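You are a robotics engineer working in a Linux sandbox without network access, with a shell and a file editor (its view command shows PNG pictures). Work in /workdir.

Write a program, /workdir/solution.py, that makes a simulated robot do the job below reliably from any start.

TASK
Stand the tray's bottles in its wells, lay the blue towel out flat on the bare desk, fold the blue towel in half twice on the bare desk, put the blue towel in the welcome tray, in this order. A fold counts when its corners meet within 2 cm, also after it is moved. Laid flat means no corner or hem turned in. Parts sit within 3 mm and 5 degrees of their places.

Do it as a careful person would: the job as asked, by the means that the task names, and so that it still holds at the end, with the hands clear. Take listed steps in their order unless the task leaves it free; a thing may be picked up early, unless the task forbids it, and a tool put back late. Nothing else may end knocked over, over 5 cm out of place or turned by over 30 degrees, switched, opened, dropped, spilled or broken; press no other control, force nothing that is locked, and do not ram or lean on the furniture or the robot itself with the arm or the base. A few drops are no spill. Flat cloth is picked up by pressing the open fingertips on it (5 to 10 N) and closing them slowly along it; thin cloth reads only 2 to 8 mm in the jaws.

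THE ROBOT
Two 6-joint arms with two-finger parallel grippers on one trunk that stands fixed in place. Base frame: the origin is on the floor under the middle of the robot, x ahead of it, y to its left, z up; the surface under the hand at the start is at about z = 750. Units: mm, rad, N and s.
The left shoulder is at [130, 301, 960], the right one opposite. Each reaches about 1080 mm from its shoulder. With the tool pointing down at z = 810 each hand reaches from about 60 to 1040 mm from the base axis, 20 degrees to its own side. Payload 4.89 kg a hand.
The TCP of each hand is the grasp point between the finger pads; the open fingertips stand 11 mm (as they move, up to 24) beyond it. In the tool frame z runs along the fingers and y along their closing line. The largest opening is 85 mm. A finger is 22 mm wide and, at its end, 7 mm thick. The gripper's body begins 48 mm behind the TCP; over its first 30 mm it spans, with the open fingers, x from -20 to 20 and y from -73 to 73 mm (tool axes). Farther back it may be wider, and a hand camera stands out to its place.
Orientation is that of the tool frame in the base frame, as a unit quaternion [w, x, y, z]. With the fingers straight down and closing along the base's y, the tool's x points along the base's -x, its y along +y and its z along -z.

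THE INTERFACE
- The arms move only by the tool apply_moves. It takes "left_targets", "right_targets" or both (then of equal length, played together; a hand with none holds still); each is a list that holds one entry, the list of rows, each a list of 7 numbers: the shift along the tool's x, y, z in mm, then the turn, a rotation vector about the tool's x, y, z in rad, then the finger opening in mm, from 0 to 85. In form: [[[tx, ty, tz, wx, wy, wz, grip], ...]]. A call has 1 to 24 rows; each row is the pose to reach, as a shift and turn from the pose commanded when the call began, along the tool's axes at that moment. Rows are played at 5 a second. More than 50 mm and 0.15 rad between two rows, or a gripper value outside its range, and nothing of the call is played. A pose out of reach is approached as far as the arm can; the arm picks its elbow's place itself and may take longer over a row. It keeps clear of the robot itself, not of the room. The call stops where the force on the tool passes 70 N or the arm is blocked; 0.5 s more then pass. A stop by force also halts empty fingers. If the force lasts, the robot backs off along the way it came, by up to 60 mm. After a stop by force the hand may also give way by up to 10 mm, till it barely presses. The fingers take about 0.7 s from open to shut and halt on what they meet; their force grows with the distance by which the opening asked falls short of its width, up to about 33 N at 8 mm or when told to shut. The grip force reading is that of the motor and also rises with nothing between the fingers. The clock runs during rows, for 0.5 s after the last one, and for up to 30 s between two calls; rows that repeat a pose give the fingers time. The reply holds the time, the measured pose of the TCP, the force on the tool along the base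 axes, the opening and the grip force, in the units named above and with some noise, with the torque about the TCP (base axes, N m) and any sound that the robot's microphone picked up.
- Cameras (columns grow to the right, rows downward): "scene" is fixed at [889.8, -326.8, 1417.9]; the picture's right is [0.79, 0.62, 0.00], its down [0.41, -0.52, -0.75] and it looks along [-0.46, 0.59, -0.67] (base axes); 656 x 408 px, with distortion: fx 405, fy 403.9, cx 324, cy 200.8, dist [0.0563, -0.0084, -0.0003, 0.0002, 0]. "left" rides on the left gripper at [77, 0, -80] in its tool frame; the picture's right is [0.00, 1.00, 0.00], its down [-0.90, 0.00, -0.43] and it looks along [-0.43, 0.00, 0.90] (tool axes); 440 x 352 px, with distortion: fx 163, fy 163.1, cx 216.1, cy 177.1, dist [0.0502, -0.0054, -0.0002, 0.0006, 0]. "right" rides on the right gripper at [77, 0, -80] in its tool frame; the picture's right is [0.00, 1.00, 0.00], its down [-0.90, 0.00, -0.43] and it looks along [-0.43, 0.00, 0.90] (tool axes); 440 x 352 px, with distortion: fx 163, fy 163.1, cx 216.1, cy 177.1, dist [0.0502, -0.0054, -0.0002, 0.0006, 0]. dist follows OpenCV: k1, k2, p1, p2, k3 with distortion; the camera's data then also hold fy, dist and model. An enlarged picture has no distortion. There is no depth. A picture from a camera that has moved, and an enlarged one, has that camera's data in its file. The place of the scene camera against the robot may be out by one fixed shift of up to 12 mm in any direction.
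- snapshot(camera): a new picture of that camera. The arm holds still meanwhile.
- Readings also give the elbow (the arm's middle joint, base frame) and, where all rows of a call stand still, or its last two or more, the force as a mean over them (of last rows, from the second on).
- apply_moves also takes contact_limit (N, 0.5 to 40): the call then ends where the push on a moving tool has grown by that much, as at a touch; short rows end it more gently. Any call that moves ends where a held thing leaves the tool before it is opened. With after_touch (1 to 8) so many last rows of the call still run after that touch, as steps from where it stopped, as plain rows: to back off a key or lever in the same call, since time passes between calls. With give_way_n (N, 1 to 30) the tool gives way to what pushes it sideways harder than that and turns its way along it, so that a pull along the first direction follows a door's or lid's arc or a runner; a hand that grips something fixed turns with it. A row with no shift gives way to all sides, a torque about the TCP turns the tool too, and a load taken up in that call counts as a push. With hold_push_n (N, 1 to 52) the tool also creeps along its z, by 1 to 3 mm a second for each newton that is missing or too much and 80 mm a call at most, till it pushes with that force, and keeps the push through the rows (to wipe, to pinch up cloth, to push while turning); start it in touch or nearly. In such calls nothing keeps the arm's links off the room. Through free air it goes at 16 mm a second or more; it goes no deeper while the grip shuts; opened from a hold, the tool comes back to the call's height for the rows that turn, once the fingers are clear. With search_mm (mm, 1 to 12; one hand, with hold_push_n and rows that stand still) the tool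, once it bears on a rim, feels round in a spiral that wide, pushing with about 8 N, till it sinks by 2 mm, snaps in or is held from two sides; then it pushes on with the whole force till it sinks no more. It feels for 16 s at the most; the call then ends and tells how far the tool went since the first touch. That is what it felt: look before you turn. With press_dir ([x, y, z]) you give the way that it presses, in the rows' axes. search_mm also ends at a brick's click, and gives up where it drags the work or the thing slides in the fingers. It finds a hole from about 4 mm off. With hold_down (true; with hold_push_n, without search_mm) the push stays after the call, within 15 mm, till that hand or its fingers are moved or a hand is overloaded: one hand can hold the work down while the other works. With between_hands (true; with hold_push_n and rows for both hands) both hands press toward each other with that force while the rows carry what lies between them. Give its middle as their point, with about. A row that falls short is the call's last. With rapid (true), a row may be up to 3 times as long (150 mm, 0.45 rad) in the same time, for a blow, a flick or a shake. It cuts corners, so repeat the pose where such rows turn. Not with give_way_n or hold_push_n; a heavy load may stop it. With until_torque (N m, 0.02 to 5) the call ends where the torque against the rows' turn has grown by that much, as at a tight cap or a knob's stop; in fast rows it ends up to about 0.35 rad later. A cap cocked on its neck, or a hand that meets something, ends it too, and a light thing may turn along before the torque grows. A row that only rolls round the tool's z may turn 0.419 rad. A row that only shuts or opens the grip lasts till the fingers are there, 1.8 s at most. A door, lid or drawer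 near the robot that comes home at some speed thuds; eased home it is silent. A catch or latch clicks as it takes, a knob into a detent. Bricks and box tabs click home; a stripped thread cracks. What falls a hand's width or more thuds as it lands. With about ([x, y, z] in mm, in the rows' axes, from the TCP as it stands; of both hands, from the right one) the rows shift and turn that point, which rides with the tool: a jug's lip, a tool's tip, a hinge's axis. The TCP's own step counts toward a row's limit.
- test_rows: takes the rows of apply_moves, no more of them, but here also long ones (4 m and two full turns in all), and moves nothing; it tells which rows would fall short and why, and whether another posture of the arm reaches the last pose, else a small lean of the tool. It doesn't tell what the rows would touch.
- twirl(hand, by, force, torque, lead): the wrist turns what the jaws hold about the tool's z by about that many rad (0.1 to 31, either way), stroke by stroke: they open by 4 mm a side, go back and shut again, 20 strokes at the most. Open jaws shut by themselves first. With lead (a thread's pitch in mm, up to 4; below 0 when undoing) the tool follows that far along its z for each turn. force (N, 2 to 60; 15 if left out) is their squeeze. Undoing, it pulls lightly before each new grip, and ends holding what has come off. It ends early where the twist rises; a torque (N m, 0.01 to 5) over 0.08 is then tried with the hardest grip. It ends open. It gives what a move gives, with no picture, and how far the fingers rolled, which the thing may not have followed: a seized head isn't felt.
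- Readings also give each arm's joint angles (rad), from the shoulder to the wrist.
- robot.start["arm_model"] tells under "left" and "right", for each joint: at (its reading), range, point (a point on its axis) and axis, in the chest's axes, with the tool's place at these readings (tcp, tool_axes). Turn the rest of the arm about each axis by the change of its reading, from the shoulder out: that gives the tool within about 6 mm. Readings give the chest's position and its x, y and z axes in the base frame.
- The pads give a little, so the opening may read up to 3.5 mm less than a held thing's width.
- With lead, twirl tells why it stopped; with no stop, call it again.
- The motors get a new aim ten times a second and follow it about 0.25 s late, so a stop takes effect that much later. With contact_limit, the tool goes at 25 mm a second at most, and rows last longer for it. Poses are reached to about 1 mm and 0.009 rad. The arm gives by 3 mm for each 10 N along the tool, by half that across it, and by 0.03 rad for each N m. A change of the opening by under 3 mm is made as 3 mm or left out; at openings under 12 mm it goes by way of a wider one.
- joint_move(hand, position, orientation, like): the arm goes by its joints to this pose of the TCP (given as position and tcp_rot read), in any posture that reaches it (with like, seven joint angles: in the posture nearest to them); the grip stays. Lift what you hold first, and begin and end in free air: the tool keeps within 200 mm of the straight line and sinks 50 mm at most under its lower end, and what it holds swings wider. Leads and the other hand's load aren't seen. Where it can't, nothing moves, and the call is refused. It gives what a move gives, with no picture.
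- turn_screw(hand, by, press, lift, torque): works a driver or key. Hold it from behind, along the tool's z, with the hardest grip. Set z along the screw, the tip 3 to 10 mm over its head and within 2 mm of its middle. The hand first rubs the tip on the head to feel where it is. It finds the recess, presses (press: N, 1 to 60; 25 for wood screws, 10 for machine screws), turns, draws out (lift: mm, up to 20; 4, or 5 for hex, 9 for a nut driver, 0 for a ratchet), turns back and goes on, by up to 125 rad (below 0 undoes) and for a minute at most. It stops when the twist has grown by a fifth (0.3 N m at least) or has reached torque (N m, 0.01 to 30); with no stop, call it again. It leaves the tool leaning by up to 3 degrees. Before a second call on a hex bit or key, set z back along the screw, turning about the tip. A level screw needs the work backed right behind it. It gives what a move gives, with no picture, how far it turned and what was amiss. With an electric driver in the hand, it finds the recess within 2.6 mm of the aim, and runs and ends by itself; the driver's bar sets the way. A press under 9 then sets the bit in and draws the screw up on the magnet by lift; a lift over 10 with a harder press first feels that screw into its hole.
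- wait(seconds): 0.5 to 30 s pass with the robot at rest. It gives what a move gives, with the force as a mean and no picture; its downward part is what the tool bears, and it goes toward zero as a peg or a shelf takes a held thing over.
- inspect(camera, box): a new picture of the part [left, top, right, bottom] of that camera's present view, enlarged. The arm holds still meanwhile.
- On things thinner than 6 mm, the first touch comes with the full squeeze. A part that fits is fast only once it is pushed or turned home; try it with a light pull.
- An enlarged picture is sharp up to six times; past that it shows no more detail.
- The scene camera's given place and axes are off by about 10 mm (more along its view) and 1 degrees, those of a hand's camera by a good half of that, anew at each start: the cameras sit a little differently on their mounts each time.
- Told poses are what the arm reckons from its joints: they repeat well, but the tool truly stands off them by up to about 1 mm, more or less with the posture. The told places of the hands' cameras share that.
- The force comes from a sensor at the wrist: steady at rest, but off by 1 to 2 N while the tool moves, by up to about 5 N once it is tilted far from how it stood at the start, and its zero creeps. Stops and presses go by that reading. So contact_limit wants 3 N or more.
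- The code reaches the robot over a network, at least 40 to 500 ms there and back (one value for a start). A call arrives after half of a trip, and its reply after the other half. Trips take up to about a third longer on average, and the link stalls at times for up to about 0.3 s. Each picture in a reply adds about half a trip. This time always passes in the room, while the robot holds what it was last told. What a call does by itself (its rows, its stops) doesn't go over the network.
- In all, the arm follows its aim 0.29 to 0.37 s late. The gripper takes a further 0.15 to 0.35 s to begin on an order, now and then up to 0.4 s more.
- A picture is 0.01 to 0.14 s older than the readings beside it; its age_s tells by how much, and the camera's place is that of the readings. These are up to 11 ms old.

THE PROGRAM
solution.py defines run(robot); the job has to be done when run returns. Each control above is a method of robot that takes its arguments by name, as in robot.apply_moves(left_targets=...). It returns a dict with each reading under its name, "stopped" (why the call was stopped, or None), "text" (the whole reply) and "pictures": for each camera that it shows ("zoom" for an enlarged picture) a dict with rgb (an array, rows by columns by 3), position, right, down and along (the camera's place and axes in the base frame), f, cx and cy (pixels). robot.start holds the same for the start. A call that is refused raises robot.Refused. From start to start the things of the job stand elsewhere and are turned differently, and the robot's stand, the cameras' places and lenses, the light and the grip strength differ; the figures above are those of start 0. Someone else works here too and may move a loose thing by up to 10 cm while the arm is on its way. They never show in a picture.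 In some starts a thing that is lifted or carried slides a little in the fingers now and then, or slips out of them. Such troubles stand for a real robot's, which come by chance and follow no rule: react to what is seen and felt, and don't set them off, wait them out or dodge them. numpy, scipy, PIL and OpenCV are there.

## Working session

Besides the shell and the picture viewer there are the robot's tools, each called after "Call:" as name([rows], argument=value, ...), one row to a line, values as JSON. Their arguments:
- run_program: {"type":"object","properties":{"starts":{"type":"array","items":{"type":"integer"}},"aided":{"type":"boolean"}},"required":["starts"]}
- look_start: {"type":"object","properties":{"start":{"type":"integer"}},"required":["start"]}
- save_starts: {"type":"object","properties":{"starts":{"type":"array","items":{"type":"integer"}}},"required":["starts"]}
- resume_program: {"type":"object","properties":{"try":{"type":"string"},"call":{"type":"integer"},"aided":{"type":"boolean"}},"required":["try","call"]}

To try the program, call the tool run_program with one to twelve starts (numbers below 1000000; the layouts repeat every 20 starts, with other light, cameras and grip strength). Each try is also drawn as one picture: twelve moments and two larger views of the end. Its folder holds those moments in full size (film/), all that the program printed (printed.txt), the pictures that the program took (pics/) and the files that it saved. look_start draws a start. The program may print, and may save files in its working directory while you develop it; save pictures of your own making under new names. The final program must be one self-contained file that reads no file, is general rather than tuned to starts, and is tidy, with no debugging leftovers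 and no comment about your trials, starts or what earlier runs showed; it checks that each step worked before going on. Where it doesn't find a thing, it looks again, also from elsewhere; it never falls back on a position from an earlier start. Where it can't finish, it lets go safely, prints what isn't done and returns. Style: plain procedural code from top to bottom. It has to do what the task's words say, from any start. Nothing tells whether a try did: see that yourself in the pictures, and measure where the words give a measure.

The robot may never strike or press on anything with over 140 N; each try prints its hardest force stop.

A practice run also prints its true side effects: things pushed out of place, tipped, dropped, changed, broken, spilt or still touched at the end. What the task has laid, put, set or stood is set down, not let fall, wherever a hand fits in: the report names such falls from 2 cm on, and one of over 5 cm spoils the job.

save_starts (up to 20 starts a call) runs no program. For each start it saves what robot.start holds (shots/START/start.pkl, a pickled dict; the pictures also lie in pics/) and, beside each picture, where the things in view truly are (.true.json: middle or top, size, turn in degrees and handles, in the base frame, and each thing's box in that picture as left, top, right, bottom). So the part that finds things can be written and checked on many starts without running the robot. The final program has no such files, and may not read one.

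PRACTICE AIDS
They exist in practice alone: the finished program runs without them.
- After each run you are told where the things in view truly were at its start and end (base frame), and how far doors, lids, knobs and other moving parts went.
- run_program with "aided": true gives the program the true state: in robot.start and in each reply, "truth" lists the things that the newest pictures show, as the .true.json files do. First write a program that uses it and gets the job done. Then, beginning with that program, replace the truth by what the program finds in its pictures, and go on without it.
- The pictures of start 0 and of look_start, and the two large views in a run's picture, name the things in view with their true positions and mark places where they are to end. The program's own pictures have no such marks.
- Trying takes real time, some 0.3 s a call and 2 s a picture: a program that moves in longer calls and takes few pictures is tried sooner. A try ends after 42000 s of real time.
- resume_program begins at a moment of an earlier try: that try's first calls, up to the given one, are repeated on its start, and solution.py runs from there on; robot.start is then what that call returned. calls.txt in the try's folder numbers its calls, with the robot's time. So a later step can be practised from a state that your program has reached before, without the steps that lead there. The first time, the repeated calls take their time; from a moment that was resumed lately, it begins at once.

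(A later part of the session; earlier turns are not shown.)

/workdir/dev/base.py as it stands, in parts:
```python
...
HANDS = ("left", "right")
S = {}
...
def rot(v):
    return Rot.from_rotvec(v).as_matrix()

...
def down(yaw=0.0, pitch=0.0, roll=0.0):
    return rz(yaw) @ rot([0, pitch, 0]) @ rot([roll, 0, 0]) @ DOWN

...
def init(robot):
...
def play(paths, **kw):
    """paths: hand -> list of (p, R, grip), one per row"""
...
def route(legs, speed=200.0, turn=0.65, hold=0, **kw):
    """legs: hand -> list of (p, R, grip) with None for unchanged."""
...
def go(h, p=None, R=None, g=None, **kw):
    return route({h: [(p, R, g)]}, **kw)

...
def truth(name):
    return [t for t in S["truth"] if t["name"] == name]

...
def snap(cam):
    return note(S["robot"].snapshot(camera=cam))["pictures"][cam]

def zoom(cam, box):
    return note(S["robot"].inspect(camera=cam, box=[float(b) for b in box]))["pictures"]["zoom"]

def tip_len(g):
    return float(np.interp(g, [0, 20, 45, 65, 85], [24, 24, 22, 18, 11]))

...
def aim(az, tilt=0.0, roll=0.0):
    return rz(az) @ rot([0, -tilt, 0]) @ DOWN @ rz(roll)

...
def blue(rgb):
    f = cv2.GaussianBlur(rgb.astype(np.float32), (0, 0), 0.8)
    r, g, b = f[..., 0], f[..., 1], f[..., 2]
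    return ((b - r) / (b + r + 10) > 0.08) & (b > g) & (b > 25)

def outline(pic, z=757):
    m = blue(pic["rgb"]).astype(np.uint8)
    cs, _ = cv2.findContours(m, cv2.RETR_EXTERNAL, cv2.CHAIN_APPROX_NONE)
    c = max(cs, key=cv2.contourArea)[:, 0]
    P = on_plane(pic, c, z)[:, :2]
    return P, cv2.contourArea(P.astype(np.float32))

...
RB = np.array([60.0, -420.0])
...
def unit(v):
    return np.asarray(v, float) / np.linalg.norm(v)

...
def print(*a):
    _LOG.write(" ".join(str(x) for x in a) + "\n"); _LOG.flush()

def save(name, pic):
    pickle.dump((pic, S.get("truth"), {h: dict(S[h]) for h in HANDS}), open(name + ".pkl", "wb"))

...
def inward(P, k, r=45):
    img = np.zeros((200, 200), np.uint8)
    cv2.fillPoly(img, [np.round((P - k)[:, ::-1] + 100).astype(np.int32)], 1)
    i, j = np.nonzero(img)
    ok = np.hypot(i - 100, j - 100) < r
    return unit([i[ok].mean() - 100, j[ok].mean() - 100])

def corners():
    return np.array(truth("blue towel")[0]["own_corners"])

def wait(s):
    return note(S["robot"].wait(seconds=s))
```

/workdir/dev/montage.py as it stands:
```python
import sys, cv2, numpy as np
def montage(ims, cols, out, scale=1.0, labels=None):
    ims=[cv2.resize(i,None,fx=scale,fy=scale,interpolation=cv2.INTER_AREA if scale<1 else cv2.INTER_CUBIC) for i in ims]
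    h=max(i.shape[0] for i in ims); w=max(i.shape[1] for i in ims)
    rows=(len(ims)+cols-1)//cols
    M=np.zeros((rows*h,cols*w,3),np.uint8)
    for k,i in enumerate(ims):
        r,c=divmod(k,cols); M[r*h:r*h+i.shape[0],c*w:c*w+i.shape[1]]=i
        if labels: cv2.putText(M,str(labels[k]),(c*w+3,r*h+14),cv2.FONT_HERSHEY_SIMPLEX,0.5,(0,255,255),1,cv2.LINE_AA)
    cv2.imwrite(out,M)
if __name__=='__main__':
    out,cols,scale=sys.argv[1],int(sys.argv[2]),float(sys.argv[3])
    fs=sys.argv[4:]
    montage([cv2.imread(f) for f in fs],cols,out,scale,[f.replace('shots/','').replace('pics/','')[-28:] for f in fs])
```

```bash
cd /workdir && cat dev/e4.py && cat dev/kin.py && cat dev/mp.py dev/mk.sh && cat shots/0/pics/000_scene.true.json | head -150
```

```text
def hang_info(tag):
    oc = corners(); p = S["left"]["p"] + S["left"]["R"][:, 2] * 15
    print(" ", tag, "dist", np.linalg.norm(oc - p, axis=1).round().astype(int), "rel", (oc - p).round().astype(int).tolist(), "open", truth("blue towel")[0]["lies_open"])
    return oc

def shake():
    p, R = S["left"]["p"], S["left"]["R"]
    rows = []
    for i in range(3):
        rows += [(p + [0, 0, 70], R, 0), (p + [0, 0, -50], R, 0)]
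    play({"left": rows + [(p, R, 0)] * 6}, rapid=True)

def run(robot):
    init(robot)
    desk = truth("bare desk")[0]["top"]
    tray = truth("welcome tray")[0]["centre"]
    front, Y0 = desk[0] - 213, tray[1] + 175
    H = np.array([front + 100, Y0 + 100, 0.0])
    u = np.r_[unit(H[:2] - RB), 0]; az = np.arctan2(u[1], u[0])
    eye = H - 340 * u + [0, 0, 1090]
    P, a, oc = survey(desk[0], Y0 + 220, "heap")
    c = P.mean(0)
    route({"left": [([c[0], c[1], 880], down(0), 50)], "right": [(eye, aim(az, 1.1), 85)]})
    go("left", [c[0], c[1], 798], speed=60)
    go("left", g=0, hold=3); show("grab")
    for k in range(3):
        route({"left": [(np.r_[S["left"]["p"][:2], 1000], None, None), (H + [0, 0, 1270], down(0), None)]}, speed=200, hold=8)
        save(f"hang{k}", zoom("right", [90, 30, 350, 290])); hang_info("hang")
        shake()
        save(f"shaken{k}", zoom("right", [90, 30, 350, 290])); oc = hang_info("shaken")
        if k == 2:
            break
        length = 1270 - oc[:, 2].min()
        z0 = 750 + length
        X = desk[0] - 40
        route({"left": [([X, Y0 + 30, z0 + 25], None, None)]}, speed=120, hold=3)
        route({"left": [([X, Y0 + 100, z0 - 25], None, None), ([X, Y0 + 190, z0 - 50], None, None), ([X, Y0 + min(450, 130 + length * 0.9), 800], None, None)]}, speed=150)
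        end = S["left"]["p"][:2]
        go("left", g=60, hold=2)
        P, a, oc = survey(desk[0], Y0 + 220, "L")
        A = P[np.argmax(np.linalg.norm(P - end, axis=1))]
        d = inward(P, A)
        yaw = wrap(np.arctan2(d[1], d[0]) - np.pi / 2)
        print("  tip err", np.linalg.norm(oc[:, :2] - A, axis=1).min().round())
        pinch("left", A + 22 * d, down(yaw), 50)
    for j, yaw in enumerate(np.radians([-150, -105, -60, -15, 30, 75, 120, 165])):
        go("left", H + [0, 0, 1270], down(yaw - 0.2), hold=5, turn=0.6)
        save(f"turn{j}", zoom("right", [90, 30, 350, 290])); oc = hang_info(f"turn{j}")
    # side corner that sticks out most
    p = S["left"]["p"]
    dist = np.linalg.norm(oc - p, axis=1)
    order = np.argsort(dist)
    cen = np.array(truth("blue towel")[0]["centre"])
    k = max(order[1:3], key=lambda i: np.linalg.norm((oc[i] - cen)[:2]))
    v = (oc[k] - cen)[:2]
    yaw = wrap(np.radians(165) - 0.2 + az + np.pi - np.arctan2(v[1], v[0]) + 0.2) - 0.2
    yaw = np.clip(yaw, -3.0, 2.7)
    y0 = np.radians(165) - 0.2
    route({"left": [(H + [0, 0, 1270], down(y), None) for y in np.linspace(y0, yaw, 5)[1:]]}, hold=10)
    save("front", zoom("right", [90, 30, 350, 290])); oc = hang_info("front")
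    R = aim(az, 1.35)
    B = oc[k]
    go("right", B - 90 * R[:, 2], R, 70, hold=3)
    save("pre", snap("right")); B = corners()[k]
    go("right", B - 2 * R[:, 2] + [0, 0, 5], speed=80)
    go("right", g=0, hold=3); show("horn")
    save("post", snap("right")); print("  B-TCP", (corners()[k] - S["right"]["p"]).round())
    yr = Y0 + 40
    x0 = front - 45
    route({"left": [([x0, yr + 250, 1130], down(0), None)], "right": [([x0, yr, 1130], aim(1.2, 0.6), None)]}, speed=120, hold=3)
    go("left", [x0, yr + 440, 1130], speed=20, contact_limit=3); show("taut")
    go("left", S["left"]["p"] - [0, 6, 0], hold=4)
    w = S["left"]["p"][1] - yr
    snap("scene"); print("  w", w, corners().astype(int).tolist())
    xe = min(front + 340, 60 + np.sqrt(1030 ** 2 - (yr + 420) ** 2))
    path = [(x0, 840), (xe - 60, 830), (xe, 792)]
    route({"left": [([x, yr + w, z], None, None) for x, z in path], "right": [([x, yr, z - 3], None, None) for x, z in path]}, speed=120); show("laid")
    route({h: [(None, None, 50)] for h in HANDS}, hold=2)
    route({"right": [(S["right"]["p"] + [-10, -20, 120], None, None), ([450, -50, 1050], None, None)]})
    P, a, oc = survey(desk[0], Y0 + 220, "end")
import pickle, numpy as np
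from scipy.spatial.transform import Rotation as Rot
M = pickle.load(open('/workdir/shots/0/start.pkl','rb'))['arm_model']
IDX=[0,1,3,4,5,6]
def fk(h,q):
    m=M[h]; R=np.eye(3); t=np.zeros(3); pts=[]; axs=[]
    for k,i in enumerate(IDX):
        p=np.array(m['point'][i]); a=np.array(m['axis'][i]); a=a/np.linalg.norm(a)
        pts.append(R@p+t+[0,0,960]); axs.append(R@a)
        Ri=Rot.from_rotvec(a*(q[k]-m['at'][i])).as_matrix()
        t=t+R@(p-Ri@p); R=R@Ri
    T=np.array(m['tool_axes']).T
    return R@np.array(m['tcp'])+t+[0,0,960], R@T, np.array(pts), np.array(axs)
def home(h): return np.array([M[h]['at'][i] for i in IDX])
def ik(h,p,R,q=None):
    q=home(h) if q is None else q.copy()
    lo,hi=np.array([M[h]['range'][i] for i in IDX]).T
    for it in range(300):
        P,Q,pts,axs=fk(h,q)
        e=np.r_[(p-P)/300,Rot.from_matrix(R@Q.T).as_rotvec()]
        if np.linalg.norm(e)<1e-4: break
        J=np.c_[np.cross(axs,P-pts)/300,axs].T
        dq=J.T@np.linalg.solve(J@J.T+1e-3*np.eye(6),e)
        q=np.clip(q+dq*min(1,0.2/np.abs(dq).max()),lo,hi)
    return q,np.linalg.norm(e[:3])*300,np.linalg.norm(e[3:])
def rot(v): return Rot.from_rotvec(v).as_matrix()
DOWN=np.diag([-1.,1,-1])
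def aim(az,tilt,roll=0): return rot([0,0,az])@rot([0,-tilt,0])@DOWN@rot([0,0,roll])
if __name__=='__main__':
    np.set_printoptions(precision=2,suppress=True)
    for z in (775,900,1100,1230):
      for daz in (0,30):
        out=[]
        for tilt in (0,15,25,35,45,60,80):
            best=0
            for r in range(700,1120,10):
                a=np.radians(55); p=np.array([60+r*np.cos(a),-420+r*np.sin(a),z])
                q,e,er=ik('right',p,aim(a+np.radians(daz),np.radians(tilt)))
                if e<0.5 and er<0.01 and q[2]>0.25: best=r; bq=q
            pts=fk('right',bq)[2]
            out.append(f"{tilt}:{best}(w1z {pts[3][2]:.0f})")
        print(z,daz,*out)
import sys,pickle,cv2,glob
sys.path.insert(0,'/workdir/dev')
from montage import montage
out,cols,scale=sys.argv[1],int(sys.argv[2]),float(sys.argv[3])
ims=[];lab=[]
for f in sys.argv[4:]:
    if f.endswith('.pkl'):
        pic=pickle.load(open(f,'rb'))[0]; im=pic['rgb'][...,::-1].copy()
        if pic['down'][2]>0.3: im=im[::-1,::-1].copy()
    else: im=cv2.imread(f)
    ims.append(im); lab.append(f.split('start')[-1].replace('pics/','')[:-4])
montage(ims,cols,out,scale,lab)
#!/bin/bash
cd /workdir; cat "$@" > solution.py; python3 -m py_compile solution.py && echo built
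{"time_s": 0.0, "things": [{"name": "welcome tray", "centre": [592.0, 103.0, 764.0], "size": [330.0, 210.0, 28.0], "yaw": -86.0, "tilt": 0, "foot_top_z": [750.0, 778.0], "box": [240, 201, 423, 373]}, {"name": "mouthwash bottle", "centre": [565.0, 206.0, 798.0], "size": [30.0, 30.0, 84.0], "yaw": -86.0, "tilt": 0, "foot_top_z": [756.0, 840.0], "box": [349, 206, 365, 243]}, {"name": "mouthwash bottle", "centre": [615.0, 138.0, 798.0], "size": [30.0, 30.0, 84.0], "yaw": -86.0, "tilt": 0, "foot_top_z": [756.0, 840.0], "box": [350, 237, 368, 275]}, {"name": "mouthwash bottle", "centre": [580.0, 63.0, 798.0], "size": [30.0, 30.0, 84.0], "yaw": -86.0, "tilt": 0, "foot_top_z": [756.0, 840.0], "box": [313, 251, 330, 290]}, {"name": "blue towel", "centre": [641.0, 472.0, 771.0], "corners": [[731.0, 486.0, 756.0], [550.0, 595.0, 753.0], [539.0, 444.0, 761.0], [711.0, 371.0, 757.0]], "top_z": 827.0, "own_corners": [[656.0, 516.0, 753.0], [717.0, 399.0, 753.0], [638.0, 362.0, 753.0], [549.0, 562.0, 753.0]], "lies_open": 0.29, "box": [401, 152, 482, 228]}, {"name": "bare desk", "top": [665.0, 294.0, 750.0], "size": [1260.0, 426.0], "yaw": -90.0}, {"name": "welcome tray", "top": [590.0, 136.0, 756.0], "size": [248.0, 194.0], "yaw": -86.0}, {"name": "white box", "centre": [863.0, 50.0, 825.0], "size": [314.0, 234.0, 150.0], "yaw": -93.0, "tilt": 0, "foot_top_z": [750.0, 900.0], "box": [335, 231, 609, 414]}]}
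```

View /workdir/start0/pics/000_scene.png

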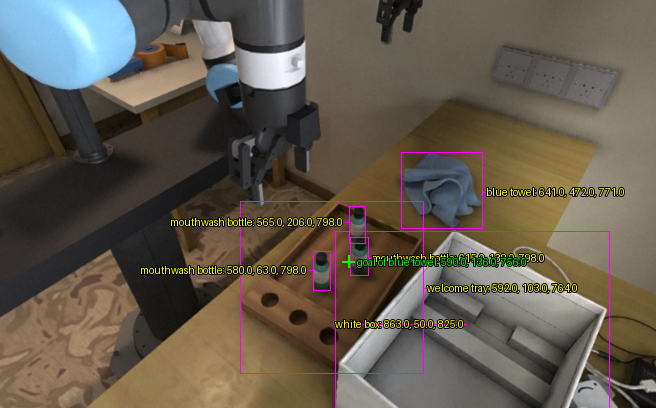

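```bash
cd /workdir && ls runs/006_start0 runs/005_start13 pics start0/pics shots/0/pics; nproc; cat runs/006_start0/log.txt | head -60
```

```text
pics:

runs/005_start13:
calls.txt
film.png
printed.txt
solution.py

runs/006_start0:
calls.txt
film.png
front.pkl
hang0.pkl
hang1.pkl
hang2.pkl
log.txt
post.pkl
pre.pkl
printed.txt
shaken0.pkl
shaken1.pkl
shaken2.pkl
solution.py
turn0.pkl
turn1.pkl
turn2.pkl
turn3.pkl
turn4.pkl
turn5.pkl
turn6.pkl
turn7.pkl

shots/0/pics:
000_left.json
000_left.png
000_left.true.json
000_right.json
000_right.png
000_right.true.json
000_scene.json
000_scene.png
000_scene.true.json

start0/pics:
000_left.json
000_left.png
000_right.json
000_right.png
000_scene.json
000_scene.png
2
 heap area 30242 open 0.29 top 827.0 [[656, 516, 753], [717, 399, 753], [638, 362, 753], [549, 562, 753]]
[grab] t=11.8  |l [607 483 798] o=8.0 F=[-0.5 -0.5  0.4] |r [ 374   89 1090] o=85.1 F=[2.3 2.5 2.7]
  hang dist [277 220 167 193] rel [[62, 94, -253], [10, -18, -219], [-63, 4, -155], [-46, 11, -187]] open 0.15
  shaken dist [276 226 167 193] rel [[56, 81, -258], [12, -14, -226], [-60, -2, -156], [-45, 11, -188]] open 0.14
 L area 32285 open 0.28 top 801.0 [[690, 446, 753], [607, 458, 753], [571, 530, 768], [585, 512, 755]]
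  tip err 13.0
[pinch left] t=48.7  |l [676 474 782] o=7.2 F=[0.1 1.1 6.8] |r [ 373   89 1090] o=85.1 F=[2.3 3.4 2.6]
  hang dist [313  52 289 450] rel [[-34, 59, -306], [-24, -46, -7], [-30, -59, -282], [42, -11, -448]] open 0.14
  shaken dist [313  53 290 452] rel [[-34, 51, -307], [-24, -46, -7], [-23, -60, -282], [40, -3, -450]] open 0.15
 L area 41758 open 0.38 top 801.0 [[615, 570, 753], [546, 752, 756], [566, 491, 757], [650, 390, 753]]
  tip err 31.0
[pinch left] t=85.0  |l [667 412 780] o=7.7 F=[-1.4  0.   7.5] |r [ 373   89 1090] o=85.1 F=[2.4 2.7 2.5]
  hang dist [194 441 370  37] rel [[-7, -65, -183], [82, 31, -432], [-2, -31, -369], [-23, -15, -26]] open 0.12
  shaken dist [191 443 371  38] rel [[6, -70, -178], [72, 55, -434], [4, -32, -370], [-22, -16, -28]] open 0.12
  turn0 dist [191 444 370  39] rel [[-15, 60, -181], [-68, -58, -435], [-3, 25, -369], [18, 17, -30]] open 0.12
  turn1 dist [192 444 371  40] rel [[-57, 31, -181], [-4, -91, -434], [-27, 13, -370], [-1, 26, -30]] open 0.12
  turn2 dist [193 443 372  40] rel [[-61, -27, -181], [67, -61, -434], [-34, -14, -370], [-21, 15, -31]] open 0.12
  turn3 dist [193 443 372  41] rel [[-28, -65, -179], [93, 10, -433], [-13, -39, -369], [-25, -5, -31]] open 0.13
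  turn4 dist [192 443 371  41] rel [[26, -70, -178], [55, 74, -434], [26, -36, -369], [-15, -21, -32]] open 0.12
  turn5 dist [191 443 373  43] rel [[67, -32, -176], [-15, 87, -434], [47, 6, -370], [1, -24, -35]] open 0.12
  turn6 dist [190 443 374  45] rel [[68, 27, -176], [-73, 49, -434], [28, 38, -371], [13, -16, -40]] open 0.12
  turn7 dist [189 442 373  46] rel [[29, 66, -175], [-85, -17, -434], [-6, 47, -370], [18, -4, -42]] open 0.12
  front dist [192 444 374  45] rel [[-13, -60, -182], [86, 21, -435], [14, -47, -371], [-14, 0, -42]] open 0.12
[horn] t=145.4  |l [ 552  378 1270] o=4.5 F=[-0.4  0.1 -0.8] |r [ 541  314 1080] o=0.0 F=[2.7 2.9 2.9]
  B-TCP [36. 18. -1.]
[taut] t=161.0  |l [ 407  758 1130] o=4.5 F=[-0.6 -0.4 -0.3] |r [ 407  318 1129] o=0.0 F=[1.8 2.3 1. ]
  w 434.5 [[388, 689, 930], [516, 658, 756], [398, 715, 747], [392, 750, 1072]]
[laid] t=170.9  |l [778 753 792] o=4.5 F=[-1.4  0.1  0.8] |r [778 321 796] o=0.0 F=[1.5 2.1 1.2]
 end area 39327 open 0.45 top 795.0 [[613, 665, 756], [399, 789, 703], [455, 696, 772], [758, 728, 769]]
```

```bash
cd /workdir && cat > dev/lay.py <<'EOF'
import json,numpy as np
def lay(s):
    T=json.load(open(f'/workdir/shots/{s}/pics/000_scene.true.json'))['things']
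    for c in ('left','right'): T+=json.load(open(f'/workdir/shots/{s}/pics/000_{c}.true.json'))['things']
    d=[t for t in T if t['name']=='bare desk'][0]['top']; tr=[t for t in T if t['name']=='welcome tray' and 'centre' in t][0]
    a=np.radians(tr['yaw']); u=np.array([np.cos(a),np.sin(a)]); v=np.array([-u[1],u[0]])
    cs=np.array([np.array(tr['centre'][:2])+i*165*u+j*105*v for i in(-1,1) for j in(-1,1)])
    return d[0]-213,cs[:,1].max(),d[1]+630,tr,cs,d
if __name__=='__main__':
  for s in range(20):
    f,Y0,w,tr,cs,d=lay(s)
    r=lambda x,y:int(np.hypot(f+x-60,Y0+y+420))
    print(s,f,int(Y0),'room',int(w-Y0),'trayx',int(cs[:,0].min()-f),int(cs[:,0].max()-f),'boxend',int(d[1]-244+160-Y0),'NR',r(30,35),'FR',r(295,35),'midR',r(190,35),'NM',r(30,195),'NL',r(30,375), 'cable y',int(d[1]+110-Y0))
EOF
python3 dev/lay.py
cat > solution.py <<'EOF'
def run(robot):
    for i in range(2):
        robot.wait(seconds=30)
EOF
```

```text
0 452.0 274 room 649 trayx 23 256 boxend -64 NR 843 FR 1002 midR 933 NM 984 NL 1150 cable y 129
1 352.0 381 room 542 trayx 28 261 boxend -171 NR 896 FR 1022 midR 965 NM 1047 NL 1220 cable y 22
2 502.0 273 room 650 trayx 7 234 boxend -63 NR 867 FR 1036 midR 964 NM 1005 NL 1167 cable y 130
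3 502.0 173 room 650 trayx 28 261 boxend -63 NR 786 FR 968 midR 891 NM 919 NL 1077 cable y 130
4 452.0 219 room 654 trayx 15 230 boxend -59 NR 795 FR 962 midR 891 NM 935 NL 1099 cable y 134
5 452.0 270 room 653 trayx 20 241 boxend -60 NR 839 FR 999 midR 930 NM 980 NL 1146 cable y 133
6 502.0 323 room 650 trayx 5 248 boxend -63 NR 910 FR 1071 midR 1002 NM 1050 NL 1213 cable y 130
7 452.0 321 room 652 trayx 24 239 boxend -61 NR 884 FR 1037 midR 970 NM 1027 NL 1193 cable y 132
8 452.0 170 room 653 trayx 24 245 boxend -60 NR 754 FR 929 midR 854 NM 891 NL 1053 cable y 133
9 502.0 277 room 646 trayx 13 250 boxend -67 NR 871 FR 1039 midR 967 NM 1009 NL 1171 cable y 126
10 502.0 208 room 565 trayx 22 255 boxend -148 NR 814 FR 991 midR 916 NM 949 NL 1109 cable y 45
11 352.0 103 room 670 trayx 28 261 boxend -43 NR 645 FR 810 midR 738 NM 787 NL 954 cable y 150
12 452.0 270 room 653 trayx 8 223 boxend -60 NR 839 FR 999 midR 930 NM 981 NL 1146 cable y 133
13 402.0 205 room 669 trayx 10 220 boxend -45 NR 757 FR 917 midR 847 NM 900 NL 1066 cable y 149
14 452.0 219 room 654 trayx 41 268 boxend -59 NR 795 FR 962 midR 890 NM 934 NL 1098 cable y 134
15 402.0 240 room 583 trayx 36 263 boxend -130 NR 788 FR 942 midR 875 NM 932 NL 1100 cable y 63
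16 502.0 172 room 651 trayx 14 235 boxend -62 NR 785 FR 967 midR 890 NM 918 NL 1076 cable y 131
17 452.0 330 room 593 trayx 11 244 boxend -120 NR 892 FR 1043 midR 977 NM 1035 NL 1202 cable y 73
18 402.0 164 room 659 trayx 42 269 boxend -54 NR 722 FR 888 midR 816 NM 863 NL 1028 cable y 139
19 402.0 322 room 651 trayx 16 243 boxend -62 NR 861 FR 1004 midR 941 NM 1008 NL 1177 cable y 131
```

Call:
run_program(starts=[13,4], aided=true)

```text
start 13: the program ran to its end; ended at 61 s after 2 calls; force stops 0; side effects: none; picture: runs/007_start13/film.png
truly, at the start (base frame, mm): welcome tray middle [517.0, 40.0, 764.0], turned -90.0 degrees; mouthwash bottle middle [496.0, 145.0, 798.0], turned -90.0 degrees; mouthwash bottle middle [542.0, 73.0, 798.0], turned -90.0 degrees; mouthwash bottle middle [502.0, 1.0, 798.0], turned -90.0 degrees; blue towel middle [605.0, 416.0, 771.0], its own corners [[613.0, 463.0, 753.0], [676.0, 350.0, 754.0], [613.0, 300.0, 755.0], [508.0, 508.0, 753.0]], 30% lying open; bare desk top [615.0, 244.0, 750.0], turned -90.0 degrees; welcome tray top [517.0, 73.0, 756.0], turned -90.0 degrees; white box middle [812.0, 0.0, 825.0], turned -93.0 degrees
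truly, at the end (base frame, mm): welcome tray middle [517.0, 40.0, 764.0], turned -90.0 degrees; mouthwash bottle middle [496.0, 145.0, 798.0], turned -90.0 degrees; mouthwash bottle middle [542.0, 73.0, 798.0], turned -90.0 degrees; mouthwash bottle middle [502.0, 1.0, 798.0], turned -90.0 degrees; blue towel middle [605.0, 416.0, 771.0], its own corners [[613.0, 463.0, 753.0], [676.0, 350.0, 754.0], [613.0, 300.0, 755.0], [508.0, 508.0, 753.0]], 30% lying open; bare desk top [615.0, 244.0, 750.0], turned -90.0 degrees; welcome tray top [517.0, 73.0, 756.0], turned -90.0 degrees; white box middle [812.0, 0.0, 825.0], turned -93.0 degrees

start 4: the program ran to its end; ended at 62 s after 2 calls; force stops 0; side effects: none; picture: runs/007_start4/film.png
truly, at the start (base frame, mm): welcome tray middle [575.0, 53.0, 764.0], turned -89.0 degrees; mouthwash bottle middle [552.0, 158.0, 798.0], turned -89.0 degrees; mouthwash bottle middle [599.0, 87.0, 798.0], turned -89.0 degrees; mouthwash bottle middle [561.0, 14.0, 798.0], turned -89.0 degrees; blue towel middle [635.0, 427.0, 771.0], its own corners [[638.0, 474.0, 753.0], [706.0, 362.0, 753.0], [641.0, 311.0, 754.0], [526.0, 510.0, 753.0]], 28% lying open; bare desk top [665.0, 244.0, 750.0], turned -90.0 degrees; welcome tray top [574.0, 86.0, 756.0], turned -89.0 degrees; white box middle [862.0, 0.0, 825.0], turned -93.0 degrees
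truly, at the end (base frame, mm): welcome tray middle [575.0, 53.0, 764.0], turned -89.0 degrees; mouthwash bottle middle [552.0, 158.0, 798.0], turned -89.0 degrees; mouthwash bottle middle [599.0, 87.0, 798.0], turned -89.0 degrees; mouthwash bottle middle [561.0, 14.0, 798.0], turned -89.0 degrees; blue towel middle [635.0, 427.0, 771.0], its own corners [[638.0, 474.0, 753.0], [706.0, 362.0, 753.0], [641.0, 311.0, 754.0], [526.0, 510.0, 753.0]], 28% lying open; bare desk top [665.0, 244.0, 750.0], turned -90.0 degrees; welcome tray top [574.0, 86.0, 756.0], turned -89.0 degrees; white box middle [862.0, 0.0, 825.0], turned -93.0 degrees
```

View /workdir/runs/005_start13/film.png

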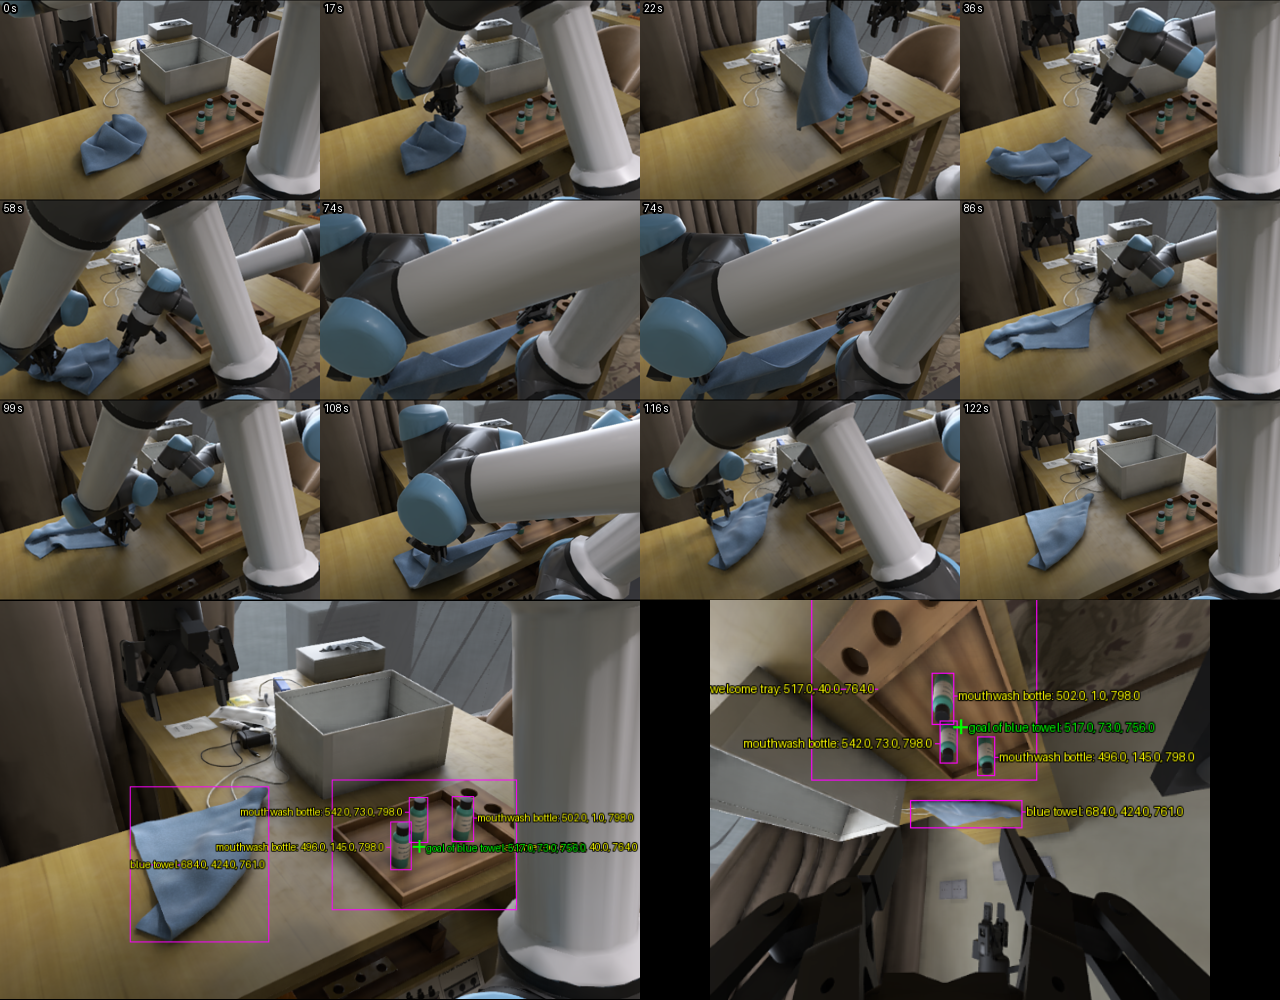

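```bash
cd /workdir && grep -il sachet -r shots runs start0 --include=*.json --include=*.txt | head; cat runs/005_start13/printed.txt | tail -30 | cut -c1-220; ls runs/007_start13 runs/007_start13/film
```

```text
 heap area 34642 open 0.3 top 826.0 [[613, 463, 753], [676, 350, 754], [613, 300, 755], [508, 508, 753]]
[pinch left] t=16.7  |l [661 341 782] o=7.9 F=[-1.  -0.3  7.2] |r [ 557  -54 1061] o=85.2 F=[0.3 0.1 0.1]
 L1 area 38357 open 0.31 top 813.0 [[596, 440, 768], [636, 645, 768], [610, 522, 774], [512, 395, 755]]
 A [515. 405.] 970.0
[pinch right] t=49.2  |l [ 625  434 1070] o=85.2 F=[-0.3 -0.3 -0.2] |r [523 422 779] o=6.0 F=[-1.1 -1.   6.7]
 X [536. 645.] 241.0
[pinch left] t=58.1  |l [560 630 788] o=8.9 F=[0.7 1.6 7.3] |r [523 421 780] o=5.5 F=[-1.1  0.1  1.5]
[hang] t=62.2  |l [353 456 958] o=7.9 F=[ 0.6 -0.2 -0.4] |r [353 255 959] o=5.5 F=[-1.2  0.1 -0.2]
[taut] t=72.4 stopped in row 20 (left hand): the force on the to |l [353 622 960] o=7.9 F=[ 0.2 -2.8 -0.5] |r [353 257 958] o=5.5 F=[-1.3  2.5 -0.3]
[slack] t=74.2  |l [352 614 960] o=7.9 F=[-0.1 -1.5 -0.5] |r [353 256 959] o=5.5 F=[-1.5  1.6 -0.4]
  towel hang {'centre': [365.0, 489.0, 885.0], 'top_z': 958.0, 'own_corners': [[426.0, 388.0, 753.0], [380.0, 642.0, 803.0], [398.0, 531.0, 902.0], [344.0, 237.0, 941.0]], 'lies_open': 0.26}
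[laid] t=79.7  |l [752 616 788] o=7.9 F=[-2.  -2.   7.2] |r [752 259 795] o=5.5 F=[-1.4  1.1  0.3]
 L2 area 58959 open 0.51 top 788.0 [[551, 390, 757], [642, 644, 753], [776, 515, 753], [743, 235, 768]]
 D [555. 398.] 243.0
[pinch left] t=98.8  |l [583 406 778] o=6.5 F=[ 0.8 -2.   7.4] |r [752 255 786] o=5.5 F=[-1.7  0.3  0.3]
[hang] t=103.7  |l [351 472 958] o=6.0 F=[ 0.4 -0.4 -0.3] |r [352 255 960] o=5.5 F=[-0.9  0.2 -0.1]
[taut] t=106.1 stopped in row 9 (left hand): the force on the too |l [352 497 958] o=6.5 F=[ 0.1 -2.  -0.1] |r [353 256 960] o=5.5 F=[-1.   1.8 -0.3]
[slack] t=107.8  |l [351 490 958] o=6.0 F=[ 0.  -0.3 -0.1] |r [352 256 960] o=5.5 F=[-1.   0.6 -0.5]
  towel hang {'centre': [429.0, 428.0, 830.0], 'top_z': 944.0, 'own_corners': [[324.0, 470.0, 943.0], [595.0, 555.0, 753.0], [469.0, 364.0, 753.0], [349.0, 239.0, 932.0]], 'lies_open': 0.36}
[laid] t=113.4  |l [753 489 786] o=6.0 F=[-0.4 -1.5  0.6] |r [751 256 787] o=6.0 F=[-2.2  1.   2.1]
 L3 area 53587 open 0.49 top 786.0 [[839, 522, 753], [580, 577, 753], [693, 356, 753], [816, 245, 764]]
runs/007_start13:
calls.txt
film
film.png
pics
printed.txt
solution.py

runs/007_start13/film:
00_0s.png
01_0s.png
02_31s.png
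03_31s.png
04_31s.png
05_31s.png
06_61s.png
07_61s.png
08_61s.png
09_61s.png
10_61s.png
11_61s.png
```

```bash
cd /workdir && cat > dev/e5.py <<'EOF'

def W(X, Y, z):
    return np.array([S["front"] + X, S["Y0"] + Y, z], float)

def rel(P):
    P = np.array(P, float)
    P[..., 0] -= S["front"]; P[..., 1] -= S["Y0"]
    return P.round().astype(int).tolist()

def tinfo(tag):
    t = truth("blue towel")
    if t:
        print(f"  {tag}: open {t[0]['lies_open']} top {t[0]['top_z']} oc", rel(t[0]["own_corners"]))

def show(tag):
    r = S["last"]
    print(f"[{tag}] t={r.get('t')} {(r['stopped'] or '')[:70]}", *[f"|{h[0]} {rel(S[h]['p'])} o={S[h]['open']} F={S[h]['F']}" for h in HANDS])

def keep(name, pic):
    S["n"] = S.get("n", 0) + 1
    save(f"{S['n']:02d}_{name}", pic)
    return pic

def right_pose(p, along_x=True):
    """jaws closing along x, leaning outward as far as the reach asks"""
    d = np.array(p[:2]) - RB
    r = np.linalg.norm(d) + max(0, p[2] - 900) * 0.22
    tilt = np.radians(np.interp(r, [850, 930, 975, 1010, 1040, 1060], [8, 20, 28, 36, 46, 54]))
    az = np.arctan2(d[1], d[0])
    if along_x:
        return rot([min(tilt / np.sin(az), 0.9), 0, 0]) @ down(-np.pi / 2)
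    return rot(tilt * np.array([np.sin(az), -np.cos(az), 0])) @ down(-np.pi / 2)

LX = down(np.pi / 2)

def survey(tag):
    route({"left": [(np.r_[S["left"]["p"][:2], max(S["left"]["p"][2], 880)], None, None), (W(223, 220, 1070), down(0, 0.15), 85)]}, speed=240)
    pic = keep(tag, zoom("left", [85, 20, 355, 236]))
    P, a = outline(pic, 754)
    print(f" survey {tag} area {a:.0f}"); tinfo(tag)
    return P, a

def left_yaw(d):
    yaw = np.arctan2(d[1], d[0]) - np.pi / 2
    return (yaw + 1.0) % np.pi - 1.0

def pinch2(targets, g=36, force=7):
    base = {h: np.r_[q[:2], 750] - R[:, 2] * tip_len(g) for h, (q, R) in targets.items()}
    route({h: [(base[h] + [0, 0, 70], R, g), (base[h] + [0, 0, 20], R, g)] for h, (q, R) in targets.items()})
    for h in targets:
        go(h, base[h] + [0, 0, -8], speed=25, contact_limit=4)
        p, R = S[h]["p"], S[h]["R"]
        d = R.T @ np.array([0, 0, -1.0])
        play({h: [(p, R, g)] * 2 + [(p, R, x) for x in np.linspace(g - 4, 0, 8)] + [(p, R, 0)]}, hold_push_n=force, press_dir=[float(x) for x in d])
        go(h, S[h]["p"] + [0, 0, 6])
    show("pinch")
    return all(S[h]["open"] > 1.2 for h in targets)

def low_ray(pic):
    m = blue(pic["rgb"]).astype(np.uint8)
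    cs, _ = cv2.findContours(m, cv2.RETR_EXTERNAL, cv2.CHAIN_APPROX_NONE)
    uv = max(cs, key=cv2.contourArea)[:, 0].astype(float)
    d = pic["along"] + (uv[:, :1] - pic["cx"]) / pic["f"] * pic["right"] + (uv[:, 1:] - pic["cy"]) / pic["f"] * pic["down"]
    d /= np.linalg.norm(d, axis=1)[:, None]
    return pic["position"], d[np.argmin(d[:, 2])]

def cross_rays(rays):
    A = sum(np.eye(3) - np.outer(d, d) for o, d in rays)
    return np.linalg.solve(A, sum((np.eye(3) - np.outer(d, d)) @ o for o, d in rays))

def hang():
    H = W(130, 150, 1270)
    az0 = np.arctan2(*(H[:2] - RB)[::-1])
    eye = lambda az: (np.r_[H[:2] - 330 * np.array([np.cos(az), np.sin(az)]), 1010], aim(az, 1.1), 85)
    route({"left": [(np.r_[S["left"]["p"][:2], 1000], None, None), (H, LX, None)], "right": [(None, None, None), eye(az0 - 0.15)]}, hold=8)
    rays = [low_ray(keep("hang", zoom("right", [90, 20, 350, 300])))]
    route({"right": [eye(az0 + 0.3)]})
    rays.append(low_ray(zoom("right", [90, 20, 350, 300])))
    tip = cross_rays(rays)
    oc = corners()
    print("  hang tip", rel(tip), "L", round(1270 - tip[2]), "true dists", np.linalg.norm(oc - H + [0, 0, 15], axis=1).round(), "o", S["left"]["open"]); tinfo("hang")
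    return tip - H

def tip_of(P, direction):
    A = P[np.argmax(P @ direction)]
    return A, inward(P, A)

def stretch(yr, lo, hi, z):
    pr = W(-45, yr, z)
    route({h: [(S[h]["p"] + [0, 0, max(0, 900 - S[h]["p"][2])], None, None)] for h in HANDS}, speed=150)
    route({"left": [(W(-45, yr + lo, z), LX, None)], "right": [(pr, right_pose(pr), None)]}, speed=150, hold=3)
    go("left", W(-45, yr + hi, z), speed=20, contact_limit=3); show("taut")
    w = S["left"]["p"][1] - S["right"]["p"][1]
    go("left", S["left"]["p"] - [0, 5, 0], hold=3)
    print("  w", round(w))
    return w

def drag_in(path):
    yl, yr = S["left"]["p"][1] - S["Y0"], S["right"]["p"][1] - S["Y0"]
    route({"left": [(W(X, yl, z), None, None) for X, z in path], "right": [(W(X, yr, z), right_pose(W(X, yr, z), False), None) for X, z in path]}, speed=120)
    show("laid")

def park_right():
    route({"right": [(S["right"]["p"] + [0, 0, 130], None, None), (W(60, -260, 1020), down(0), 85)]}, speed=240)

def lay_flat():
    w = stretch(45, 270, 400, 1090)
    keep("stretched", snap("scene")); tinfo("stretched")
    drag_in([(-45, 835), (230, 825), (305, 790)])
    route({h: [(None, None, 40)] for h in HANDS}, hold=3)
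    route({h: [(S[h]["p"] + [15, 0, 45], None, None)] for h in HANDS}, speed=80)
    park_right()
    return w

def unfold():
    P, a = survey("heap")
    c = P.mean(0)
    ok = (P[:, 1] > S["Y0"] + 70) & (P[:, 0] > S["front"] + 20) & (P[:, 0] < S["front"] + 370)
    A = P[np.argmax(np.linalg.norm(P - c, axis=1) * ok)]
    d = inward(P, A)
    for k in range(4):
        print("  tip err", np.linalg.norm(corners()[:, :2] - A, axis=1).min().round())
        if not pinch2({"left": (A + 24 * d, down(left_yaw(d)))}, 42):
            go("left", S["left"]["p"] + [0, 0, 60], g=42)
            pinch2({"left": (A + 34 * d, down(left_yaw(d)))}, 50)
        off = hang()
        L = -off[2]
        if L > 440 or k == 3:
            break
        s = W(190, 30, 750 + L + 30) - [off[0], off[1] * 0.7, 0]
        e = W(190, min(450, 130 + L), 810)
        route({"left": [(s, None, None)]}, speed=150, hold=2)
        route({"left": [(s + [0, 150, -80], None, None), (e, None, None)]}, speed=150)
        go("left", g=60, hold=2)
        P, a = survey("line")
        A, d = tip_of(P, np.array([0, -1.0]))
    s = W(15, 75, 750 + L + 20) - [off[0], off[1], 0]
    route({"left": [(s, None, None)]}, speed=120, hold=2)
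    e = W(320, 85, 750 + L - 190)
    route({"left": [(s + [110, 0, -60], None, None), (e, None, None)]}, speed=130)
    q = W(60, 70, 900)
    go("right", q + [0, -40, 0], rot([0.2, 0, 0]) @ down(0, 0.2), 85)
    pic = keep("trail", zoom("right", [60, 20, 380, 276])); tinfo("trail")
    P, a = outline(pic, 754)
    A, d = tip_of(P, np.array([-1.0, 0]))
    print("  tip", rel(A), d.round(2), "err", np.linalg.norm(corners()[:, :2] - A, axis=1).min().round())
    q = np.r_[A + 24 * d, 775]
    if not pinch2({"right": (q, right_pose(q))}, 42):
        go("right", S["right"]["p"] + [0, 0, 60], g=42)
        pinch2({"right": (q + [12, 0, 0], right_pose(q))}, 50)
    route({"left": [(W(200, 250, 1080), None, None)], "right": [(S["right"]["p"] + [0, 0, 150], None, None)]}, speed=150)
    w = stretch(-30, 330, 490, 1040)
    keep("diag", snap("scene")); tinfo("diag")
    drag_in([(-45, 880), (180, 875), (250, 850)])
    go("left", S["left"]["p"] - [0, 0, 50])
    go("left", g=50, hold=2)
    P, a = survey("peaks")
    A, d = tip_of(P, unit([-1.0, 0.35]))
    C = S["right"]["p"][:2]
    print("  peak", rel(A), d.round(2), "err", np.linalg.norm(corners()[:, :2] - A, axis=1).min().round(), "from C", np.linalg.norm(A - C).round())
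    if not pinch2({"left": (A + 24 * d, down(left_yaw(d)))}, 42):
        go("left", S["left"]["p"] + [0, 0, 60], g=42)
        pinch2({"left": (A + 34 * d, down(left_yaw(d)))}, 50)
    lay_flat()

def quad(P):
    return [P[np.argmax(P @ d)] for d in ([-1, -1], [-1, 1], [1, 1], [1, -1])]   # NR NL FL FR

def pinch_near(NR, NL):
    ql, qr = np.r_[NL + [24, -15], 775], np.r_[NR + [24, 15], 775]
    return pinch2({"left": (ql, LX), "right": (qr, right_pose(qr))}, 36)

def let_go():
    route({h: [(None, None, 36)] for h in HANDS if S[h]["grip"] < 1}, hold=3)

def fold1(P):
    NR, NL, FL, FR = quad(P)
    pinch_near(NR, NL)
    pl, pr = S["left"]["p"].copy(), S["right"]["p"].copy()
    back = FR[0] - S["front"] - 200
    route({"left": [(pl + [-back, 0, 15], None, None)], "right": [(pr + [-back, 0, 15], None, None)]}, speed=100)
    keep("pulled", snap("left")); tinfo("pulled")
    oc = corners(); far = oc[np.argsort(oc[:, 0])[2:]]; far = far[np.argsort(far[:, 1])]
    a = {h: S[h]["p"].copy() for h in HANDS}
    b = {"left": np.r_[far[1, :2] + [-30, -15], 785], "right": np.r_[far[0, :2] + [-30, 15], 785]}
    legs = {}
    for h in HANDS:
        pts = [a[h] + (b[h] - a[h]) * f + [0, 0, z] for f, z in ((0.2, 65), (0.5, 105), (0.8, 55), (1, 0))]
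        legs[h] = [(p, right_pose(p, False) if h == "right" else None, None) for p in pts]
    route(legs, speed=110); show("fold1")
    keep("f1hold", snap("left")); tinfo("f1hold")
    let_go()
    route({h: [(S[h]["p"] + [8, 0, 50], None, None)] for h in HANDS}, speed=80)
    park_right()

def fold2(P, g):
    NR, NL, FL, FR = quad(P)
    a, b = (NL + FL) / 2, (NR + FR) / 2
    u = unit(b - a)
    pinch2({"left": (a + (g / 2 + 8) * u, down(left_yaw(u)))}, g)
    p0 = S["left"]["p"].copy()
    p1 = np.r_[b - (g / 2 + 14) * u, 792]
    pts = [p0 + (p1 - p0) * f + [0, 0, z] for f, z in ((0.15, 70), (0.5, 140))]
    route({"left": [(p, None, None) for p in pts]}, speed=110)
    keep("f2top", snap("scene")); tinfo("f2top")
    pts = [p0 + (p1 - p0) * f + [0, 0, z] for f, z in ((0.85, 55), (1, 0))]
    route({"left": [(p, None, None) for p in pts]}, speed=110); show("fold2")
    keep("f2hold", snap("left")); tinfo("f2hold")
    let_go()
    go("left", S["left"]["p"] + np.r_[8 * u, 50], speed=80)

def run(robot):
    init(robot)
    desk = truth("bare desk")[0]["top"]
    tr = [t for t in truth("welcome tray") if "centre" in t][0]
    a = np.radians(tr["yaw"])
    S["front"], S["Y0"] = desk[0] - 213, tr["centre"][1] + 165 * abs(np.sin(a)) + 105 * abs(np.cos(a))
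    go("right", W(60, -260, 1020), down(0), 85)
    unfold()
    for k in range(3):
        P, a = survey("flat")
        if truth("blue towel")[0]["lies_open"] > 0.96 and k > 0:
            break
        if k == 2 or a < 60000:
            return
        NR, NL, FL, FR = quad(P)
        print("  quad", rel([NR, NL, FL, FR]))
        if min(NR[0], NL[0]) < S["front"] - 5:
            print("overhang")
        pinch_near(NR, NL)
        lay_flat()
    fold1(P)
    P, a = survey("half")
    fold2(P, 44 if int(tr["centre"][0]) % 2 else 64)
    P, a = survey("quarter")
EOF
dev/mk.sh dev/base.py dev/e5.py
```

```text
built
```

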